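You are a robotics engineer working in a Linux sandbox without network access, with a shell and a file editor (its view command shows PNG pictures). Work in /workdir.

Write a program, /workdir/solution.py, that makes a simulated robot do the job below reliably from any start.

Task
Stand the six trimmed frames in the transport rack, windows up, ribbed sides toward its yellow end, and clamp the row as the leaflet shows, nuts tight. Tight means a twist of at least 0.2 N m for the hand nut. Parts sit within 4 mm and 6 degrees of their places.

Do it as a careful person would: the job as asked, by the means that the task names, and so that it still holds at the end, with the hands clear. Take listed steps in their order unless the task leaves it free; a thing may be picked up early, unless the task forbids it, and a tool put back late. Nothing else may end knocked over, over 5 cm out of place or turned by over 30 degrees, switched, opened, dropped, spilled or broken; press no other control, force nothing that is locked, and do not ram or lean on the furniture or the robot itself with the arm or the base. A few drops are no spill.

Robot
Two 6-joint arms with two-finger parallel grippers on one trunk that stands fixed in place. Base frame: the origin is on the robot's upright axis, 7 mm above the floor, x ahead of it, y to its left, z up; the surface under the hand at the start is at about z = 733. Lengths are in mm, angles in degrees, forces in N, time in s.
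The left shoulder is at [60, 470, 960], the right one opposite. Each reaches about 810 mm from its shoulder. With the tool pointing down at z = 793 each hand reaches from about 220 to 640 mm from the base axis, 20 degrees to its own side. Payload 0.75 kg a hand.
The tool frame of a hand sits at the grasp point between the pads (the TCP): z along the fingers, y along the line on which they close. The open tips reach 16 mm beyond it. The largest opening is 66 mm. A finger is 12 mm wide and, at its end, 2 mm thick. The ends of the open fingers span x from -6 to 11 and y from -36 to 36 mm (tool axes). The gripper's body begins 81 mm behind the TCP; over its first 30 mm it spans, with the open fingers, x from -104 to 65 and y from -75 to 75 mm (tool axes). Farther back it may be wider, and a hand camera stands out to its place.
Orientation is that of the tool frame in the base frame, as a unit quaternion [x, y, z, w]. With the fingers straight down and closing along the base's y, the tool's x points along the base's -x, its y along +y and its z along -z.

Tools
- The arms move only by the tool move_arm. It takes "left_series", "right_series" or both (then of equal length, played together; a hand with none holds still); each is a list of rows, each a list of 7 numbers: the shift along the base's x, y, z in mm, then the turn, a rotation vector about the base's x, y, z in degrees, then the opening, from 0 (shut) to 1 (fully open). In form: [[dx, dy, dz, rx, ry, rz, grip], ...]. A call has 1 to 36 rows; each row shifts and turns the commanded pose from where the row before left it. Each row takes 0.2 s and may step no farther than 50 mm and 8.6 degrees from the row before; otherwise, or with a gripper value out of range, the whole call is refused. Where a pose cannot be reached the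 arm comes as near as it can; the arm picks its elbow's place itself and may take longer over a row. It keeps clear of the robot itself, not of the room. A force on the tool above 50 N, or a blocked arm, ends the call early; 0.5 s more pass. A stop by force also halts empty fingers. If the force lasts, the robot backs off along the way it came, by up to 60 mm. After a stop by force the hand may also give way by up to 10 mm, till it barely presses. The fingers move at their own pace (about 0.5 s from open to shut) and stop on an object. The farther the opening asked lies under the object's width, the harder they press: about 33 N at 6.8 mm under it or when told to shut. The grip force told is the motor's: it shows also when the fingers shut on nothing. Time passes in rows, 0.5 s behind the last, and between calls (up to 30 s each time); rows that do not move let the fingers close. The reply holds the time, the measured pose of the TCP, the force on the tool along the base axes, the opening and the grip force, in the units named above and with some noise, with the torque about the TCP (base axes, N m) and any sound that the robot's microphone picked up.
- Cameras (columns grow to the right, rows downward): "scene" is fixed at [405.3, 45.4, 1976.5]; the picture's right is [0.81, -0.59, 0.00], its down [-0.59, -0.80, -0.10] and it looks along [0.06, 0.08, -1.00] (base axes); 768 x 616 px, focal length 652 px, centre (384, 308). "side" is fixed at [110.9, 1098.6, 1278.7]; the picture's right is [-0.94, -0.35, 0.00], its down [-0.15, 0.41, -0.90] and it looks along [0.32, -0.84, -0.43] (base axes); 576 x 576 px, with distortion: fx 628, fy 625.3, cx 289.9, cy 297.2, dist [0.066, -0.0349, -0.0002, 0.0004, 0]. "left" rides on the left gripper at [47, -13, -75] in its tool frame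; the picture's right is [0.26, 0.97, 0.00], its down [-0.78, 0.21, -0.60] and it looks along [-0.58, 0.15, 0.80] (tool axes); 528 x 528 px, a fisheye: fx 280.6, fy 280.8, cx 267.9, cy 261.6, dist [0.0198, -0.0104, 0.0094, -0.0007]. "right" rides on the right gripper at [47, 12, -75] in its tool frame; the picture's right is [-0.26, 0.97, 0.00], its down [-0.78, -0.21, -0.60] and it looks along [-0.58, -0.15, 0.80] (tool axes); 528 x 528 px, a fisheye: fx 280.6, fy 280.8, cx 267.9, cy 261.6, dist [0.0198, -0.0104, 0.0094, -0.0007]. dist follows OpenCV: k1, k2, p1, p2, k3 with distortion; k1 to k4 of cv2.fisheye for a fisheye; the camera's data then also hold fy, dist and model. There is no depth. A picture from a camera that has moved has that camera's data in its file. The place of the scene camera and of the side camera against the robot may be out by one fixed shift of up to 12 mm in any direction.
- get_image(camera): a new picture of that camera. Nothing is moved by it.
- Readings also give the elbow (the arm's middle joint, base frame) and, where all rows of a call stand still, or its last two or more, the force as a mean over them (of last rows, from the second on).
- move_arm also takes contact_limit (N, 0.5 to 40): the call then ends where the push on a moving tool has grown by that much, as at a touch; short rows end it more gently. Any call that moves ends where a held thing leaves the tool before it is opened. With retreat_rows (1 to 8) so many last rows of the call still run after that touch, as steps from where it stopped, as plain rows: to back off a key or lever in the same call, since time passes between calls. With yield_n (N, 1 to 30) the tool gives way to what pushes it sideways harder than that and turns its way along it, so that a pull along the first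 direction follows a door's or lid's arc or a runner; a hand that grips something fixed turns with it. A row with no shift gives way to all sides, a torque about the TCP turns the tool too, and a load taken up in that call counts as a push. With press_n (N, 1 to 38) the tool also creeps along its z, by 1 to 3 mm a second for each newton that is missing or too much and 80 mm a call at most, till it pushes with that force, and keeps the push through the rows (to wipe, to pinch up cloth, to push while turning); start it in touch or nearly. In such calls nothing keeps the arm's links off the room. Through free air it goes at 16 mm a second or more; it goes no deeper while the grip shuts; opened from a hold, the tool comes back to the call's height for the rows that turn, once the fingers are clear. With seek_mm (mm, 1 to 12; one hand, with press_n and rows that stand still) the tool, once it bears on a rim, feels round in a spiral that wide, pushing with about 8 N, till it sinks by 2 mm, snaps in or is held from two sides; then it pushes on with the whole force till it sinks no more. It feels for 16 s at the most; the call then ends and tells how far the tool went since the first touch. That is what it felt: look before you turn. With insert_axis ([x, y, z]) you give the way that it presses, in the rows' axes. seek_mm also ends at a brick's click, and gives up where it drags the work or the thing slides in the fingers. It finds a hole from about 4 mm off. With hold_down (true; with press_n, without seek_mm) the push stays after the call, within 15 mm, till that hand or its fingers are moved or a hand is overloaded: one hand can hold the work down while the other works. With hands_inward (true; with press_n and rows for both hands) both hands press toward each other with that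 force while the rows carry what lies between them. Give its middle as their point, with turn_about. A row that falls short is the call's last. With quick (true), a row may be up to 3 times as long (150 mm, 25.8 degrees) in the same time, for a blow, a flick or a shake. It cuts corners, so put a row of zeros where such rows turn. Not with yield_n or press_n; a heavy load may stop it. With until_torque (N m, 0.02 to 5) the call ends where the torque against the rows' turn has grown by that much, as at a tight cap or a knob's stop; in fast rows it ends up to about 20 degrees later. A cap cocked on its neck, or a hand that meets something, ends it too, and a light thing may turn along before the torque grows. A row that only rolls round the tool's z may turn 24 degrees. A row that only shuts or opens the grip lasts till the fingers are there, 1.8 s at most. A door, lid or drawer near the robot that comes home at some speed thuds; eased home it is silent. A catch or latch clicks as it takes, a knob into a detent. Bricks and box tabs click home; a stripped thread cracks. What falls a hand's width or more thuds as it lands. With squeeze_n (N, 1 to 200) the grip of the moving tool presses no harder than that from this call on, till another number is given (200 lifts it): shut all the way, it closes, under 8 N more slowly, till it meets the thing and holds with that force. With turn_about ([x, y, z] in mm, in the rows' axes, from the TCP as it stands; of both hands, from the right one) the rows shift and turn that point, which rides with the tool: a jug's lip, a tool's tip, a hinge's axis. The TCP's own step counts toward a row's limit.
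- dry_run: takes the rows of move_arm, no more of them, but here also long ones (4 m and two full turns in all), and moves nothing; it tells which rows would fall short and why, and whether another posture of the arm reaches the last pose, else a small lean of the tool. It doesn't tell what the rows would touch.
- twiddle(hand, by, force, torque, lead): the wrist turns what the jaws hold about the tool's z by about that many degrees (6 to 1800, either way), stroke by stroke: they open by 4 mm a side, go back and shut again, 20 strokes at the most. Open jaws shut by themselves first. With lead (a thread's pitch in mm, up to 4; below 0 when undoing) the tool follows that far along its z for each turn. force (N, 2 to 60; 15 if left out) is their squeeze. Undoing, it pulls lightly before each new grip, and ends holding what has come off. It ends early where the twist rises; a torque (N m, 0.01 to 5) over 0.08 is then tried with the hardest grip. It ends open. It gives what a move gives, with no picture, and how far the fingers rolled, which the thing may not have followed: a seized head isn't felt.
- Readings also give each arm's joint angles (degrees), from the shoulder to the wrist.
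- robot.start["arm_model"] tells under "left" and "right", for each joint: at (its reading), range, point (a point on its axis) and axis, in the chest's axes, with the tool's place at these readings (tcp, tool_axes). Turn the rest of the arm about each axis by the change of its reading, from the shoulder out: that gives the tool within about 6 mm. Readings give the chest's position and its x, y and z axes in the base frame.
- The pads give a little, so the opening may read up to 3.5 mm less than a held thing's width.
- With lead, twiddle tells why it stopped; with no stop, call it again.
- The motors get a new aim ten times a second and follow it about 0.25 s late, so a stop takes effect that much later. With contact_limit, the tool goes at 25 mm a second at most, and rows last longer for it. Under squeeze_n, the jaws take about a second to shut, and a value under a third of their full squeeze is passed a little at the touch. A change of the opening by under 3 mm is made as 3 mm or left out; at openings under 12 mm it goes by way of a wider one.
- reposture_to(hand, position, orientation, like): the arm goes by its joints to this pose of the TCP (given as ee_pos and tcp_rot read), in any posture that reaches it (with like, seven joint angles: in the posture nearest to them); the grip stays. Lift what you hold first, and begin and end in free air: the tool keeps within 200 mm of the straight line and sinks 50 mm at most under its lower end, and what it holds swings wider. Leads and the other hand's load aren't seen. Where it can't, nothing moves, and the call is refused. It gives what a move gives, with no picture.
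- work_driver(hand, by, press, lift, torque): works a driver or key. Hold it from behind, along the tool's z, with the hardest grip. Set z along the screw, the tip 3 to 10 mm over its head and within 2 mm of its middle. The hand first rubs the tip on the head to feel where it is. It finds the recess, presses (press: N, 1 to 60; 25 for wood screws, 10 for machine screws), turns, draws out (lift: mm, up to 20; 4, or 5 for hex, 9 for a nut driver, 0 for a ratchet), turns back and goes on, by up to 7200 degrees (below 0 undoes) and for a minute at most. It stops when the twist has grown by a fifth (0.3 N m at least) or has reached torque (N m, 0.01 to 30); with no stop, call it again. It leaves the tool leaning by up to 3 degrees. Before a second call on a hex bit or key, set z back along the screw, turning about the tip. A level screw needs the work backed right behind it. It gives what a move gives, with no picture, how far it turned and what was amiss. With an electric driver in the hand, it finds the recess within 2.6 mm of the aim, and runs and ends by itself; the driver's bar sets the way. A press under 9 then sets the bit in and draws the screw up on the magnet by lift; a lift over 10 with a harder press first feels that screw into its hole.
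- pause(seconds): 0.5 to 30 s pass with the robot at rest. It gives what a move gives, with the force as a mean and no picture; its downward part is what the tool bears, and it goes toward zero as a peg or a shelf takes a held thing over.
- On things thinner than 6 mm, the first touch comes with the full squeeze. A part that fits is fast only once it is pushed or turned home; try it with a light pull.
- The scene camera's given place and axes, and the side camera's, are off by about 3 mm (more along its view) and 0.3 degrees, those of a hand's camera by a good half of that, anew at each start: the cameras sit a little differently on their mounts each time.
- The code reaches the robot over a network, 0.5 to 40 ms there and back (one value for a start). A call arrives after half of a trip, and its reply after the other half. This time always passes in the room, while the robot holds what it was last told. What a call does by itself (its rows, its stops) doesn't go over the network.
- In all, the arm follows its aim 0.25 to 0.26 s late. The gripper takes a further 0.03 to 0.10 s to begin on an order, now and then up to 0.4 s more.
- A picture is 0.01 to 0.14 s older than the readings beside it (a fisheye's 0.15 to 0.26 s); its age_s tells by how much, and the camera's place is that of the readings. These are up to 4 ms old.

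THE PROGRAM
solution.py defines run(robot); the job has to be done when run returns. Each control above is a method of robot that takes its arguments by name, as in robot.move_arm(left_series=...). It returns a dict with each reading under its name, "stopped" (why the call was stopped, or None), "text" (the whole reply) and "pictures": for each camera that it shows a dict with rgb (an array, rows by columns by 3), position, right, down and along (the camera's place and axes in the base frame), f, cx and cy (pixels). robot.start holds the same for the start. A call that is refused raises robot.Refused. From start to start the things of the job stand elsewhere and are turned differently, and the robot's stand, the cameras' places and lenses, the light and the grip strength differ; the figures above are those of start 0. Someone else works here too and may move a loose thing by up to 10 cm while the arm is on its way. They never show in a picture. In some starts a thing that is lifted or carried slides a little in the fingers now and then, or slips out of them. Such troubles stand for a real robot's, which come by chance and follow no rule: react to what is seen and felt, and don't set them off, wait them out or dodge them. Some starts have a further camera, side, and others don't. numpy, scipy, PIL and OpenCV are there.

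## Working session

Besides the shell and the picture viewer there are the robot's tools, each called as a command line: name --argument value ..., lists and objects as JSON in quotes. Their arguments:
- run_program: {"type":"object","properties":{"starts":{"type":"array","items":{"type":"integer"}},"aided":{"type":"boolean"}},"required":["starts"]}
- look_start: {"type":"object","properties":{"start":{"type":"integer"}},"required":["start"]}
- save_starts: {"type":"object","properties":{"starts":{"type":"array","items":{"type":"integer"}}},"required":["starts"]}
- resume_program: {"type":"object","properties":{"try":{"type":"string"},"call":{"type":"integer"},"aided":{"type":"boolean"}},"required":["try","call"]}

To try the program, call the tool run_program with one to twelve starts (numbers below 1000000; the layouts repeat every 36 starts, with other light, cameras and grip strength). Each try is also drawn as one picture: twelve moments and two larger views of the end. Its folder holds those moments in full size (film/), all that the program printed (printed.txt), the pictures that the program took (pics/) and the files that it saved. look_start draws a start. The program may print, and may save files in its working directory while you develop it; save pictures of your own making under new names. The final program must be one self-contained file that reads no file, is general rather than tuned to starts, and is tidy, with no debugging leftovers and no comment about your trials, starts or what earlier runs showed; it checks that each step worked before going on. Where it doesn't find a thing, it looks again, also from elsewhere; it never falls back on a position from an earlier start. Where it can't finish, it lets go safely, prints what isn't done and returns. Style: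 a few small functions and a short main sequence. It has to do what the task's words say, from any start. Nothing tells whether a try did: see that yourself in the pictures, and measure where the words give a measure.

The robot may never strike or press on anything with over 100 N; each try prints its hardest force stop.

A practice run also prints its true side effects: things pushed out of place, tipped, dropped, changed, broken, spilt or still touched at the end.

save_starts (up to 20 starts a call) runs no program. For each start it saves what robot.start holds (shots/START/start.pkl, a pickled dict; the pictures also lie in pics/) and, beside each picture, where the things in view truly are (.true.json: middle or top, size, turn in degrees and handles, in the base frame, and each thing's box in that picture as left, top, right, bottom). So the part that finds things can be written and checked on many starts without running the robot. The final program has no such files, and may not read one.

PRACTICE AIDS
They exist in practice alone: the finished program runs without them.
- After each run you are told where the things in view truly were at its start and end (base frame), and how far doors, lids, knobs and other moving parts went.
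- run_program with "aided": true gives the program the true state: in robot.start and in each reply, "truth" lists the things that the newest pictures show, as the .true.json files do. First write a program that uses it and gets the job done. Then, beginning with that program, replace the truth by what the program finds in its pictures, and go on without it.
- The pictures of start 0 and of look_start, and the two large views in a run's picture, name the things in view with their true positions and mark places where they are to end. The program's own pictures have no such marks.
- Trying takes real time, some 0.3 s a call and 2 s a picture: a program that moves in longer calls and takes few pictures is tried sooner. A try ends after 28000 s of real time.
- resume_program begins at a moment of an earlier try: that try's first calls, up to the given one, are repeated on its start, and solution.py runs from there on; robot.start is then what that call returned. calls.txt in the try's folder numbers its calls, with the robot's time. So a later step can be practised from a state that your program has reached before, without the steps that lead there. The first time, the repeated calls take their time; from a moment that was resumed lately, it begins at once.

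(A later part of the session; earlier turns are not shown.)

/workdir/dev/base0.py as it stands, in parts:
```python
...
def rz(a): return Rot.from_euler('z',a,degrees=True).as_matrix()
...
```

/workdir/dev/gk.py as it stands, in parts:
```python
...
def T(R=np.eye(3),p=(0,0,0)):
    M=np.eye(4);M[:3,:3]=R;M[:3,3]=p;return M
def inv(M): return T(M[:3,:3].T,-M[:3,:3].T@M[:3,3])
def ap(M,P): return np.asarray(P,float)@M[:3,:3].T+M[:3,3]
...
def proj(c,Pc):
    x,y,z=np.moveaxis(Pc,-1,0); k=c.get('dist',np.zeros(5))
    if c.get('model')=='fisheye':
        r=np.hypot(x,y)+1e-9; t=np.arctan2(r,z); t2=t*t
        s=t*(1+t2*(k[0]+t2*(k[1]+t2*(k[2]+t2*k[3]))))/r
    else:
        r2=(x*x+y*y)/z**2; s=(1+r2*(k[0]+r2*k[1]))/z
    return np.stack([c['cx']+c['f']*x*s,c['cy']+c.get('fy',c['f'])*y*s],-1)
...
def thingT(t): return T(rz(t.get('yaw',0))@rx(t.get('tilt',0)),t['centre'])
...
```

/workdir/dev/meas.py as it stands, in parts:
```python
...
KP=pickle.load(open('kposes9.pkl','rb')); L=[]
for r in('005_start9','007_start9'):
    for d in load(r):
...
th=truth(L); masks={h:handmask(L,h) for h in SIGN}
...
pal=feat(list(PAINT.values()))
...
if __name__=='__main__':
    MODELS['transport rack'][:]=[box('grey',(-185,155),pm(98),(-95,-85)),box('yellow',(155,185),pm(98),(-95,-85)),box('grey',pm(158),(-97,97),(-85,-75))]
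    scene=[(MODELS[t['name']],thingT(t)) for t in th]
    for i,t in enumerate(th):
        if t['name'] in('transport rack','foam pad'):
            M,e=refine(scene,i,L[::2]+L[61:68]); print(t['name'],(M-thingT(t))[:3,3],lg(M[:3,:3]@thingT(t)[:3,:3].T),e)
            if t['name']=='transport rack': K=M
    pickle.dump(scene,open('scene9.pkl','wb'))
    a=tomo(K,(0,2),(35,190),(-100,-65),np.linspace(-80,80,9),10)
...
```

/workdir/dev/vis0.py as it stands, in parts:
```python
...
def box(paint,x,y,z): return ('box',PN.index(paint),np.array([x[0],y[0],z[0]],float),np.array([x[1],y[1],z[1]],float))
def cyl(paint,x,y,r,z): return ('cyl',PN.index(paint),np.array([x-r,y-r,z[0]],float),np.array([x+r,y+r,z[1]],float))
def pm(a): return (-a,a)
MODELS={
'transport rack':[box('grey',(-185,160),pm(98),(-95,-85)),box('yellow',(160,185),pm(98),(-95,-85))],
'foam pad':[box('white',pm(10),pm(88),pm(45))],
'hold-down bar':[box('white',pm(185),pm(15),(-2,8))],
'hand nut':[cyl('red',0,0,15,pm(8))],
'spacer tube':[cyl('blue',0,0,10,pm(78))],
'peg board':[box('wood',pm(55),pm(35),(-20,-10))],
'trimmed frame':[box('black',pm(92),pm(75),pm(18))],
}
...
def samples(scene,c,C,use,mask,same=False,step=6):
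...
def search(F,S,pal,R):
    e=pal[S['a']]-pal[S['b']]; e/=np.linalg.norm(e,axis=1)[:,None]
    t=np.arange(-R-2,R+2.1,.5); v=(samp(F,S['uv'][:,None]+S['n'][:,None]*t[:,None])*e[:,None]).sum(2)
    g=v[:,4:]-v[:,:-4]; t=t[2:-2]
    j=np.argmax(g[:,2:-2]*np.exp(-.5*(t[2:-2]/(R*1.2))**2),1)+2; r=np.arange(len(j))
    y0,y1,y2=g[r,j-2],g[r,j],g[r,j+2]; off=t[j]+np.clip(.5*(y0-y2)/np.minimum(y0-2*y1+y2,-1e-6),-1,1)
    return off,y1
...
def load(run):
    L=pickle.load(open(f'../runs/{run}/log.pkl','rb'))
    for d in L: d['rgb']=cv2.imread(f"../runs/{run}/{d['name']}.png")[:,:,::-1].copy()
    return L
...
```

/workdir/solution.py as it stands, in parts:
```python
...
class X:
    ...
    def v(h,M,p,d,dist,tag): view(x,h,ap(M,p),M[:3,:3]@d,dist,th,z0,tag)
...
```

View /workdir/dev/m.png

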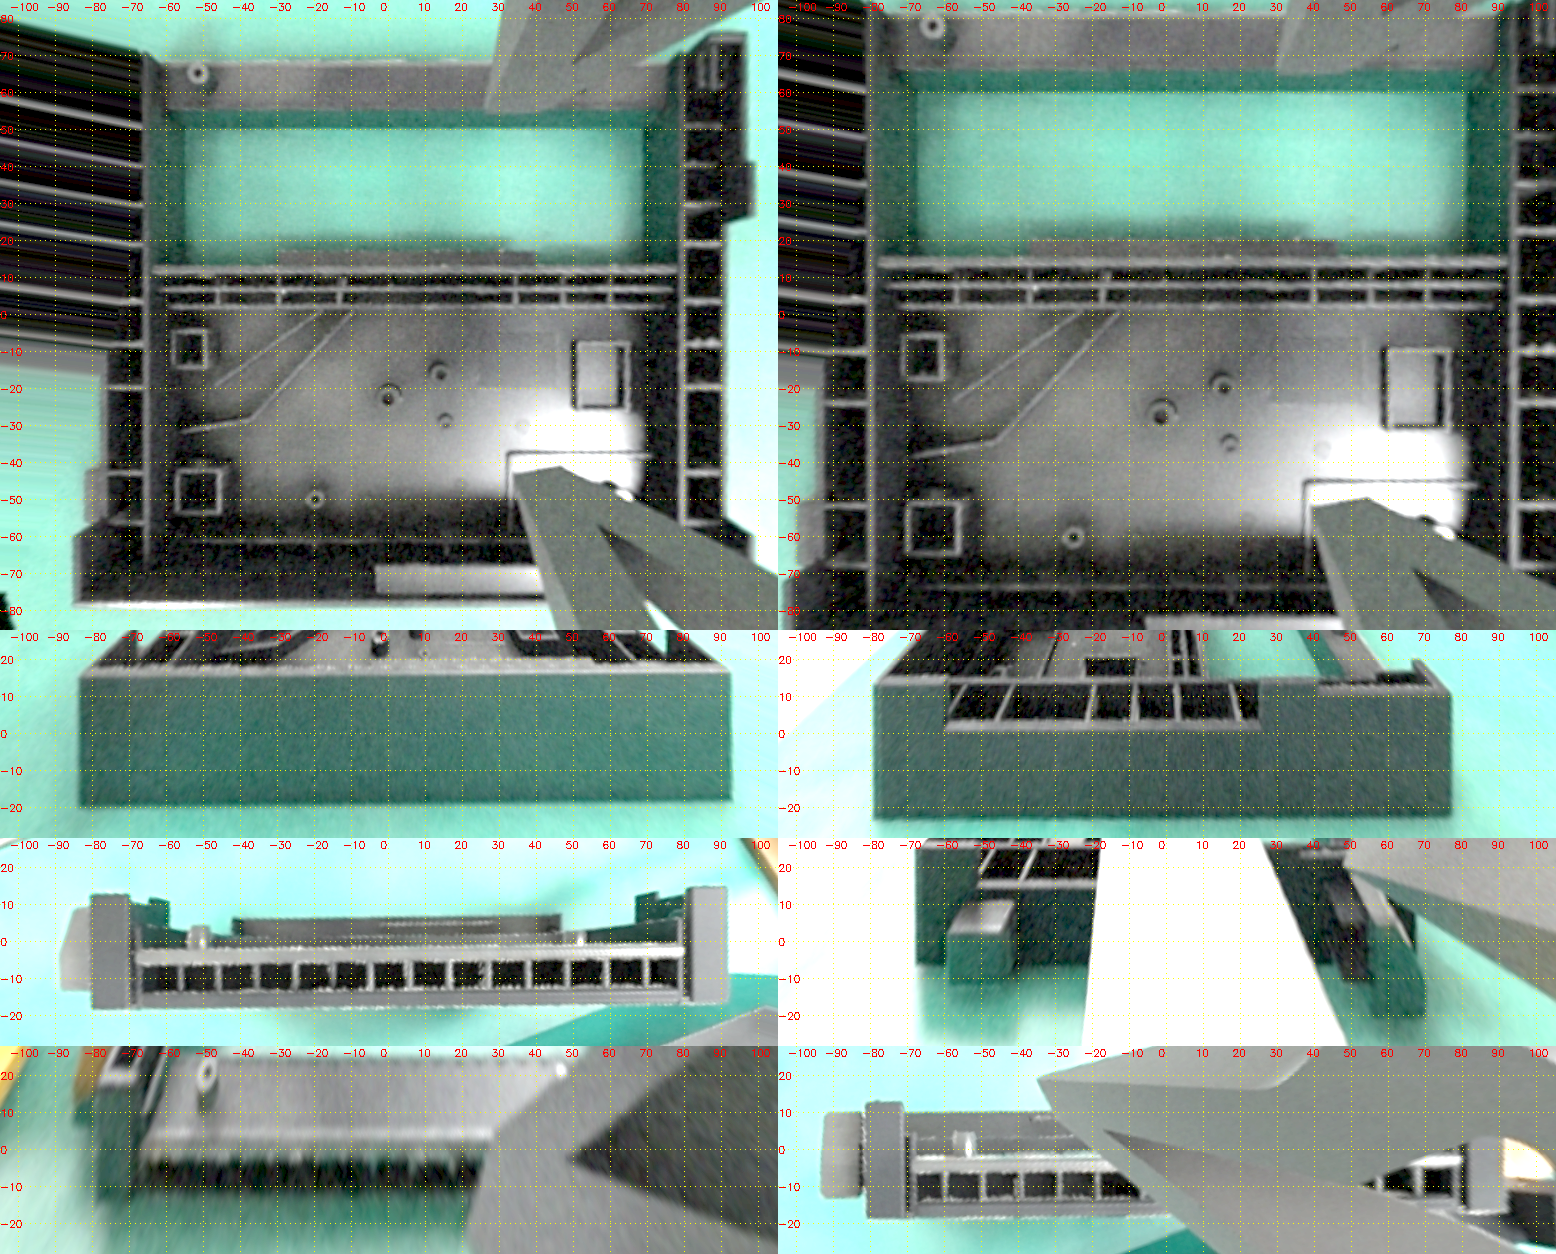

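```bash
cd /workdir/dev; cat > meas3.py <<'E'
from meas import *
import sys
scene=pickle.load(open('scene9.pkl','rb'))
def rack(p):
    t,h,ry_,ex,ew,sx,sr,sh,L_,W_=p; z=-95
    return [box('grey',(-L_,ex-ew),pm(W_),(z,z+t)),box('yellow',(ex-ew,L_),pm(W_),(z,z+t)),box('grey',(-ex,ex-ew),pm(ry_),(z+t,z+h)),box('yellow',(ex-ew,ex),pm(ry_-4),(z+t,z+h))]+[cyl('steel',s*sx,0,sr,(z+t,z+sh)) for s in(1,-1)]
def frame(p):
    W,H,zb,zf,yb,wx,y0,y1,zt,zp,zc,cx,lx,ly0,ly1,lz0,lz1,kx,ky0,ky1,kz0,kz1,Ht=p
    return [box('black',pm(W),(-75,-73),(zb,zf)),box('black',pm(W),(-73,y0),(zb,zp)),box('black',pm(wx),(y1,Ht),(zb,zt)),box('black',(lx,-W),(ly0,ly1),(lz0,lz1)),box('black',(kx,-W),(ky0,ky1),(kz0,kz1))]+[b for s in(1,-1) for b in(box('black',sorted((s*wx,s*W)),(y0,61),(zb,zp)),box('black',sorted((s*cx,s*W)),(61,H),(zb,zc)),box('black',sorted((s*(W-2),s*W)),(-73,yb),(zb,zf)),box('black',sorted((s*(W-2),s*W)),(25,40),(zb,zf)))]
def bar(p): return [box('white',pm(p[0]),pm(p[1]),(p[2],p[3]))]+[cyl('black',s*p[4],0,p[5],(p[3]-.1,p[3]+.02)) for s in(1,-1)]
FM={'transport rack':(rack,[12,25,95,154,4,170,4,190,185,98]),'trimmed frame':(frame,[88,75,-18,18,-58,75,14,61,-1,8,15,77,-102,52,66,-14,8,-96,-60,-42,-14,2,75]),'hold-down bar':(bar,[185,15,0,8,170,4.5]),
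'hand nut':(lambda p:[cyl('red',0,0,p[0],(-8,p[1])),cyl('black',0,0,p[2],(p[1]-.1,p[1]+.02))],[15,8,4]),'spacer tube':(lambda p:[cyl('blue',0,0,p[0],(-78,p[1]))],[10,78]),'foam pad':(lambda p:[box('white',pm(p[0]),pm(p[1]),(-45,p[2]))],[10,88,45])}
scene=[((FM[t['name']][0](FM[t['name']][1]) if t['name'] in FM else MODELS[t['name']]),T(p=[1.7,0,0])@thingT(t)@T(p=[7*(t['name']=='trimmed frame'),0,0])) for t in th]
for name in sys.argv[1:]:
    fn,p=FM[name]; p=np.array(p,float); p0=p.copy(); ids=[i for i,t in enumerate(th) if t['name']==name]
    if name=='trimmed frame': ids=[i for i in ids if (th[i]['tilt']==0 and th[i]['centre'][0]<500) or th[i]['centre'][1]>500 or 0<th[i]['centre'][1]<300]
    for R in(5,3,2):
        ob=[]; parts=fn(p); lo=np.array([a[2] for a in parts]); hi=np.array([a[3] for a in parts])
        for i in ids:
            near=sorted(L,key=lambda d:np.linalg.norm(d['C'][:3,3]-scene[i][1][:3,3]))[:30 if len(ids)==1 else 12]
            for d in near:
                S=samples(scene,d['pic'],d['C'],[i],masks[d['cam']],step=4)
                if len(S['uv'])<10: continue
                off,g=search(d['F'],S,pal,R); S['tg']=S['uv']+S['n']*off[:,None]; S['f']=(S['L']-lo[S['K']])/(hi-lo)[S['K']]; S['br']=np.sign((pal[S['a']]-pal[S['b']]).sum(1)); ob.append((d,ids.index(i),{k:v[g>.7] for k,v in S.items()}))
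        n=len(p)
        def pose(x,j): y=x[n+2+3*j:]; M=scene[ids[j]][1]; return T(rz(y[2])@M[:3,:3],M[:3,3]+[y[0],y[1],x[n+1]])
        def res(x):
            parts=fn(p+x[:n]); lo=np.array([a[2] for a in parts]); hi=np.array([a[3] for a in parts]); Ms=[pose(x,j) for j in range(len(ids))]
            return np.concatenate([((proj(d['pic'],ap(inv(d['C'])@Ms[j],lo[S['K']]+S['f']*(hi-lo)[S['K']]))-S['tg'])*S['n']).sum(1)-x[n]*S['br'] for d,j,S in ob]+[x*.2])
        x=np.zeros(n+2+3*len(ids)); r=res(x); J=np.array([(res(e*1e-3)-r)/1e-3 for e in np.eye(len(x))]).T
        for k in range(20): w=1/(1+((r+J@x)/(R/6))**2); x=-np.linalg.solve(J.T*w@J,J.T*w@r)
        p=p+x[:n]
        for j,i in enumerate(ids): scene[i]=(fn(p),pose(x,j))
    print(name,'bias',x[n].round(2),'res',np.median(abs(r+J@x)).round(2),[(scene[i][1]-thingT(th[i]))[:3,3] for i in ids]); print(p0.round(1).tolist()); print(p.round(1).tolist())
    pickle.dump([scene[i][1] for i in ids],open(f'fit_{name.split()[-1]}.pkl','wb'))
E
python3 meas3.py 'transport rack' 'hold-down bar' 'hand nut' 'spacer tube' 'foam pad' & python3 meas3.py 'trimmed frame'; wait
python3 - <<'E'
from vis0 import *
L=load('007_start9'); ims=[]
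for d in L:
    if d['name'][:4] in('p032','p038'):
        im=cv2.resize((255*(d['rgb'][:,:,::-1]/255)**.5).astype(np.uint8),None,fx=1.5,fy=1.5,interpolation=cv2.INTER_CUBIC)
        for a in range(0,528,50):
            im[int(a*1.5),::4]=im[::4,int(a*1.5)]=(0,0,255); cv2.putText(im,str(a),(int(a*1.5),160),0,.4,(0,0,255)); cv2.putText(im,str(a),(0,int(a*1.5)),0,.4,(0,0,255))
        ims.append(im[150:])
    if 'own' in d['name']: print(d['name'],d['left_opening'])
cv2.imwrite('m.png',np.hstack(ims))
E
```

```text
trimmed frame bias -0.0 res 0.52 [array([ 8.8 ,  0.64, -0.53]), array([-3.63, -3.15, -0.53]), array([ 2.97, -6.19, -0.53])]
[88.0, 75.0, -18.0, 18.0, -58.0, 75.0, 14.0, 61.0, -1.0, 8.0, 15.0, 77.0, -102.0, 52.0, 66.0, -14.0, 8.0, -96.0, -60.0, -42.0, -14.0, 2.0, 75.0]
[87.2, 74.2, -17.8, 17.2, -56.7, 74.9, 10.9, 60.3, -2.7, 5.4, 14.2, 77.0, -101.3, 53.0, 64.0, -12.7, 10.6, -94.6, -60.0, -45.1, -13.3, 0.8, 74.1]
transport rack bias 0.59 res 0.43 [array([ 1.76, -0.69,  4.42])]
[12.0, 25.0, 95.0, 154.0, 4.0, 170.0, 4.0, 190.0, 185.0, 98.0]
[7.8, 19.0, 94.2, 152.2, 4.4, 166.6, 3.3, 184.4, 183.8, 96.8]
hold-down bar bias 0.5 res 0.41 [array([ 1.73, -0.73,  0.87])]
[185.0, 15.0, 0.0, 8.0, 170.0, 4.5]
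[184.3, 14.6, 6.2, 6.3, 167.6, 4.8]
hand nut bias 0.43 res 0.36 [array([ 2.66, -1.24,  4.52]), array([ 3.32, -0.91,  4.52])]
[15.0, 8.0, 4.0]
[15.1, 3.0, 4.2]
spacer tube bias 0.17 res 0.6 [array([ 2.68, -0.37, -2.35]), array([ 2.43, -1.24, -2.35])]
[10.0, 78.0]
[10.1, 80.1]
foam pad bias 0.3 res 0.22 [array([ 1.71, -0.08,  1.69]), array([ 2.19, -0.49,  1.69])]
[10.0, 88.0, 45.0]
[9.7, 87.3, 43.1]
p032_left_own 66.0
p038_left_own 0.0
p039_left_own 10.0
p040_left_own 20.1
p041_left_own 29.9
p042_left_own 40.0
p043_left_own 53.0
```

View /workdir/dev/m.png

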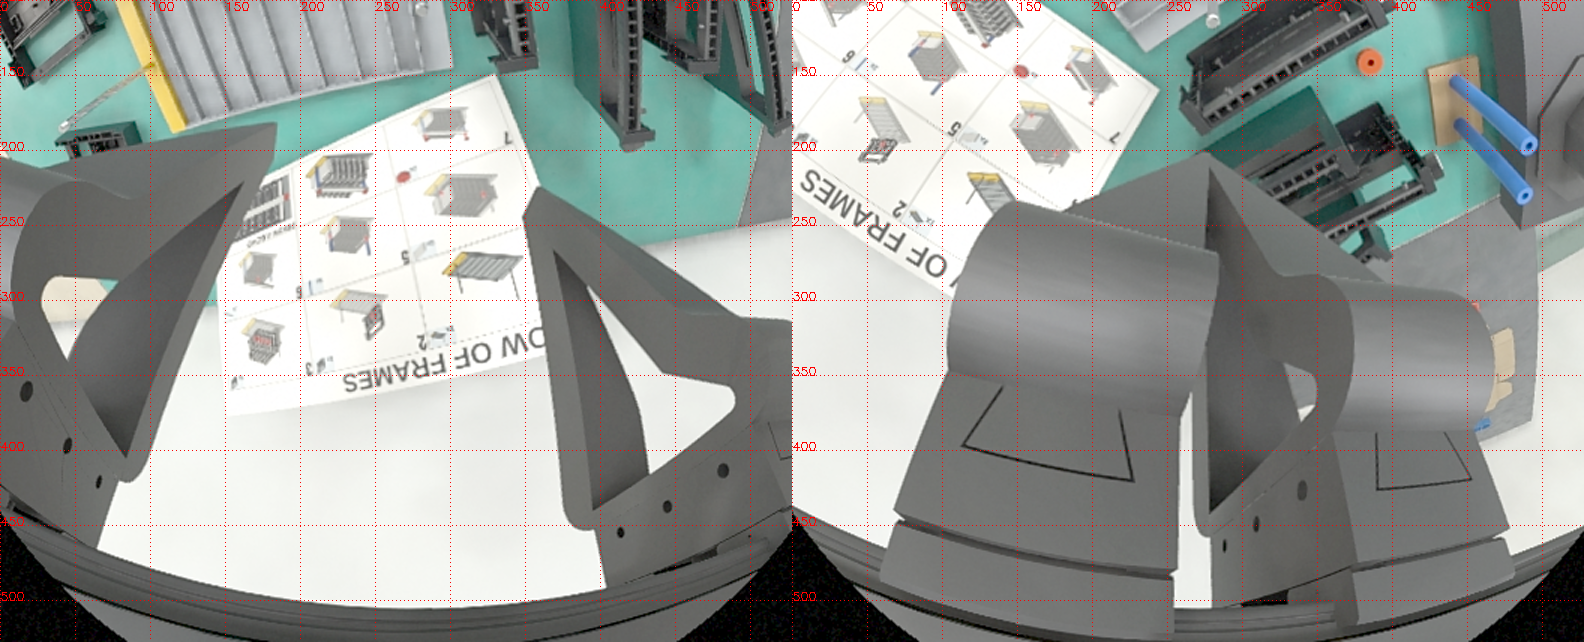

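```bash
cd /workdir; ls; ls dev runs; cat dev/gk.py; cat dev/base0.py
```

```text
dev
pics
runs
shots
solution.py
start0
dev:
ba.py
ba_005_start0.pkl
ba_005_start4.pkl
ba_005_start9.pkl
base0.py
boxfit.py
boxposes.pkl
fit1.py
fit_bar.pkl
fit_frame.pkl
fit_nut.pkl
fit_pad.pkl
fit_rack.pkl
fit_tube.pkl
geo.py
gk.py
kfit.py
kfit2.py
kin.py
kin_005_start0_off+sag+play.pkl
kin_005_start0_off+sag.pkl
kin_005_start0_off.pkl
kin_005_start4_off+sag+play.pkl
kin_005_start4_off+sag.pkl
kin_005_start4_off.pkl
kin_005_start9_off+sag+play.pkl
kin_005_start9_off+sag.pkl
kin_005_start9_off.pkl
kposes9.pkl
m.png
m2.png
meas.py
meas2.py
meas3.py
mont.py
poses_005_start0.pkl
poses_005_start4.pkl
poses_005_start9.pkl
scene9.pkl
summ.py
summ.txt
vis0.py

runs:
003_start4
004_start0
005_start0
005_start4
005_start9
006_start4
007_start9
import numpy as np, cv2, json, pickle
from scipy.spatial.transform import Rotation as Rot
from scipy.optimize import least_squares
def rz(a): return Rot.from_euler('z',a,degrees=True).as_matrix()
def ry(a): return Rot.from_euler('y',a,degrees=True).as_matrix()
def rx(a): return Rot.from_euler('x',a,degrees=True).as_matrix()
def rv(w): return Rot.from_rotvec(w,degrees=True).as_matrix()
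def lg(R): return Rot.from_matrix(R).as_rotvec(degrees=True)
def T(R=np.eye(3),p=(0,0,0)):
    M=np.eye(4);M[:3,:3]=R;M[:3,3]=p;return M
def inv(M): return T(M[:3,:3].T,-M[:3,:3].T@M[:3,3])
def ap(M,P): return np.asarray(P,float)@M[:3,:3].T+M[:3,3]
def camT(c):
    R=np.array([c['right'],c['down'],c['along']]).T
    u,_,v=np.linalg.svd(R); return T(u@v,c['position'])
def proj(c,Pc):
    x,y,z=np.moveaxis(Pc,-1,0); k=c.get('dist',np.zeros(5))
    if c.get('model')=='fisheye':
        r=np.hypot(x,y)+1e-9; t=np.arctan2(r,z); t2=t*t
        s=t*(1+t2*(k[0]+t2*(k[1]+t2*(k[2]+t2*k[3]))))/r
    else:
        r2=(x*x+y*y)/z**2; s=(1+r2*(k[0]+r2*k[1]))/z
    return np.stack([c['cx']+c['f']*x*s,c['cy']+c.get('fy',c['f'])*y*s],-1)
def ray(c,uv):
    uv=np.asarray(uv,float); x=(uv[...,0]-c['cx'])/c['f']; y=(uv[...,1]-c['cy'])/c.get('fy',c['f']); k=c.get('dist',np.zeros(5))
    r=np.hypot(x,y)+1e-12; t=r.copy()
    if c.get('model')=='fisheye':
        for _ in range(10): t2=t*t; t=r/(1+t2*(k[0]+t2*(k[1]+t2*(k[2]+t2*k[3]))))
    else:
        for _ in range(10): t=r/(1+t*t*(k[0]+t*t*k[1]))
        t=np.arctan(t)
    return np.stack([x/r*np.sin(t),y/r*np.sin(t),np.cos(t)],-1)
def thingT(t): return T(rz(t.get('yaw',0))@rx(t.get('tilt',0)),t['centre'])
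CORN=np.array([[a,b,c] for a in(-.5,.5) for b in(-.5,.5) for c in(-.5,.5)])
def toolT(r,h): return T(Rot.from_quat(r[h+'_tcp_rot']).as_matrix(),r[h+'_ee_pos'])
SIGN={'left':-1.,'right':1.}
UA,UB,FA,TL=59.55,300.,300.,199.7
def shoulder(h): return np.array([60,-470*SIGN[h],960.])
def fk(h,q):
    s=SIGN[h]; A=rz(s*q[0]); B=A@ry(q[1]+q[2]); R=B@rz(s*q[3])@ry(q[4])@rz(s*q[5])
    return T(R,shoulder(h)+A@ry(q[1])@[UA,0,UB]+B[:,2]*FA+R[:,2]*TL)
def ik(h,M,like=None):
    s=SIGN[h]; w=M[:3,3]-TL*M[:3,2]-shoulder(h); d=np.linalg.norm(w); U=np.hypot(UA,UB)
    c=(d*d-U*U-FA*FA)/(2*U*FA)
    if c>0.995: return None
    e=np.arccos(c); a=np.arctan2(np.hypot(*w[:2]),w[2])-np.arctan2(FA*np.sin(e),U+FA*np.cos(e)); o=np.arctan2(UA,UB)
    q1,q2,q3=np.degrees([np.arctan2(w[1],w[0]),a-o,e+o])
    W=(rz(q1)@ry(q2+q3)).T@M[:3,:3]
    q4,q5,q6=np.degrees([np.arctan2(W[1,2],W[0,2]),np.arccos(np.clip(W[2,2],-1,1)),np.arctan2(W[2,1],-W[2,0])])
    q=np.array([s*q1,q2,q3,s*q4,q5,s*q6])
    if q2>69 or q5>124 or abs(q4)>172 or abs(q6)>172: return None
    return q
def joints(r,h): return np.delete(r[h+'_joint angles'],2)
import numpy as np, pickle, os, sys, time, cv2
from scipy.spatial.transform import Rotation as Rot
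DOWN=np.diag([-1.,1,-1])
def rz(a): return Rot.from_euler('z',a,degrees=True).as_matrix()
def ry(a): return Rot.from_euler('y',a,degrees=True).as_matrix()
def rx(a): return Rot.from_euler('x',a,degrees=True).as_matrix()
class X:
    def __init__(s,robot):
        s.r=robot; s.last=robot.start; s.log=[]; s.n=0; s.moves=[]
        s.p={h:np.array(robot.start[h+'_ee_pos']) for h in('left','right')}
        s.R={h:Rot.from_quat(robot.start[h+'_tcp_rot']).as_matrix() for h in('left','right')}
        s.g={'left':1.,'right':1.}
    def go(s,h,p,R=None,g=None,step=40,extra=0,**kw):
        p=np.array(p,float); R=s.R[h] if R is None else R
        if g is not None: s.g[h]=g
        d=p-s.p[h]; w=Rot.from_matrix(R@s.R[h].T).as_rotvec(degrees=True)
        n=int(max(1,np.ceil(np.linalg.norm(d)/step),np.ceil(np.linalg.norm(w)/8)))
        rows=[[*(d/n),*(w/n),s.g[h]]]*n+[[0,0,0,0,0,0,s.g[h]]]*extra
        rows=[[float(v) for v in r] for r in rows]
        t=time.time()
        for i in range(0,len(rows),36):
            s.last=r=s.r.move_arm(**{h+'_series':rows[i:i+36]},**kw)
            if r['stopped']: break
        s.p[h]=p; s.R[h]=R
        m=np.array(r[h+'_ee_pos']); Rm=Rot.from_quat(r[h+'_tcp_rot']).as_matrix()
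        s.moves.append(dict(h=h,p=p,R=R,r={k:v for k,v in r.items() if k not in("pictures","truth")})); pickle.dump(s.moves,open("moves.pkl","wb")) if len(s.moves)%10==0 else 0
        return r
    def pic(s,cam,tag=''):
        r=s.r.get_image(camera=cam)
        P=dict(r['pictures'][cam])
        d={k:v for k,v in s.last.items() if k not in('pictures','text','arm_model')}
        d.update({k:v for k,v in r.items() if k not in('pictures',)})
        name='p%03d_%s_%s'%(s.n,cam,tag); s.n+=1
        cv2.imwrite(name+'.png',P.pop('rgb')[:,:,::-1])
        d['pic']=P; d['cam']=cam; d['name']=name
        s.log.append(d); pickle.dump(s.log,open('log.pkl','wb'))
        return r
def goq(x,h,q,extra=1):
    q0=ik(h,T(x.R[h],x.p[h])); n=int(max(1,np.ceil(np.abs(q-q0).sum()/8)))
    Ms=[fk(h,q0+(q-q0)*i/n) for i in range(n+1)]
    while max(np.linalg.norm((b-a)[:3,3]) for a,b in zip(Ms,Ms[1:]))>45:
        n+=1; Ms=[fk(h,q0+(q-q0)*i/n) for i in range(n+1)]
    rows=[[float(v) for v in(*(b-a)[:3,3],*lg(b[:3,:3]@a[:3,:3].T),x.g[h])] for a,b in zip(Ms,Ms[1:])]+[[0,0,0,0,0,0,x.g[h]]]*extra
    for i in range(0,len(rows),36): x.last=r=x.r.move_arm(**{h+'_series':rows[i:i+36]})
    x.p[h]=Ms[-1][:3,3]; x.R[h]=Ms[-1][:3,:3]
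    return r
HP=np.array([[2,s*35,10,10] for s in(-1,1)]+[[0,s*42,-20,20] for s in(-1,1)]+[[0,s*52,-55,32] for s in(-1,1)]+[[0,s*45,-100,40] for s in(-1,0,1)]+[[47,0,-85,25],[-80,0,-105,35],[0,0,-150,40],[0,0,-200,40]],float)
def clear(M,things,z0):
    P=ap(M,HP[:,:3]); d=P[:,2]-z0
    for t in things:
        parts=[(np.zeros(3),np.array(t['size'])/2)]
        if t['name']=='transport rack': parts=[([0,0,-85],[185,98,10]),([170,0,0],[4,4,95]),([-170,0,0],[4,4,95])]
        for c,s in parts: d=np.minimum(d,np.linalg.norm(np.maximum(abs(ap(inv(thingT(t)),P)-c)-s,0),axis=1))
    return (d-HP[:,3]).min()
def view(x,h,target,dirn,dist,things,z0,tag,rng=np.random.default_rng(0)):
    dirn=np.array(dirn,float);dirn/=np.linalg.norm(dirn); best=None
    for k in range(2500):
        d=dirn+rng.normal(size=3)*.2*rng.random(); d/=np.linalg.norm(d); D=dist*(1+rng.random()**2*1.2)
        v=np.array([rng.uniform(-.45,.05),-0.1*SIGN[h]+rng.uniform(-.1,.1),1]); v/=np.linalg.norm(v)
        R=rv(d*rng.uniform(0,360))@Rot.align_vectors([d],[v])[0].as_matrix()
        M=T(R,target-d*D-R@[47,13*SIGN[h],-75]); cost=D/dist+4*np.linalg.norm(d-dirn)
        if best and cost>best[0]: continue
        U=T(R,[*M[:2,3],max(M[2,3],1010)]); q=ik(h,M); qu=ik(h,U)
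        if q is None or qu is None or min(q[4],qu[4])<15 or min(q[2],qu[2])<35 or abs(q-qu).max()>70 or max(abs(q[5]),abs(qu[5]))>160 or abs(q[3])>130: continue
        if min(clear(M+(U-M)*s,things,z0) for s in(0,.15,.3,.5,.75))<18: continue
        best=(cost,M,U,qu)
    if not best: print('no view',tag); return
    _,M,U,qu=best
    q0=ik(h,T(x.R[h],x.p[h]))
    if min(clear(fk(h,q0+(qu-q0)*i/20),things,z0) for i in range(21))<45: goq(x,h,np.array([q0[0],-5,80,q0[3],80,q0[5]])); goq(x,h,np.array([qu[0],-5,80,qu[3],80,qu[5]]))
    goq(x,h,qu); x.go(h,M[:3,3],extra=1); x.pic(h,tag); x.go(h,U[:3,3])
```

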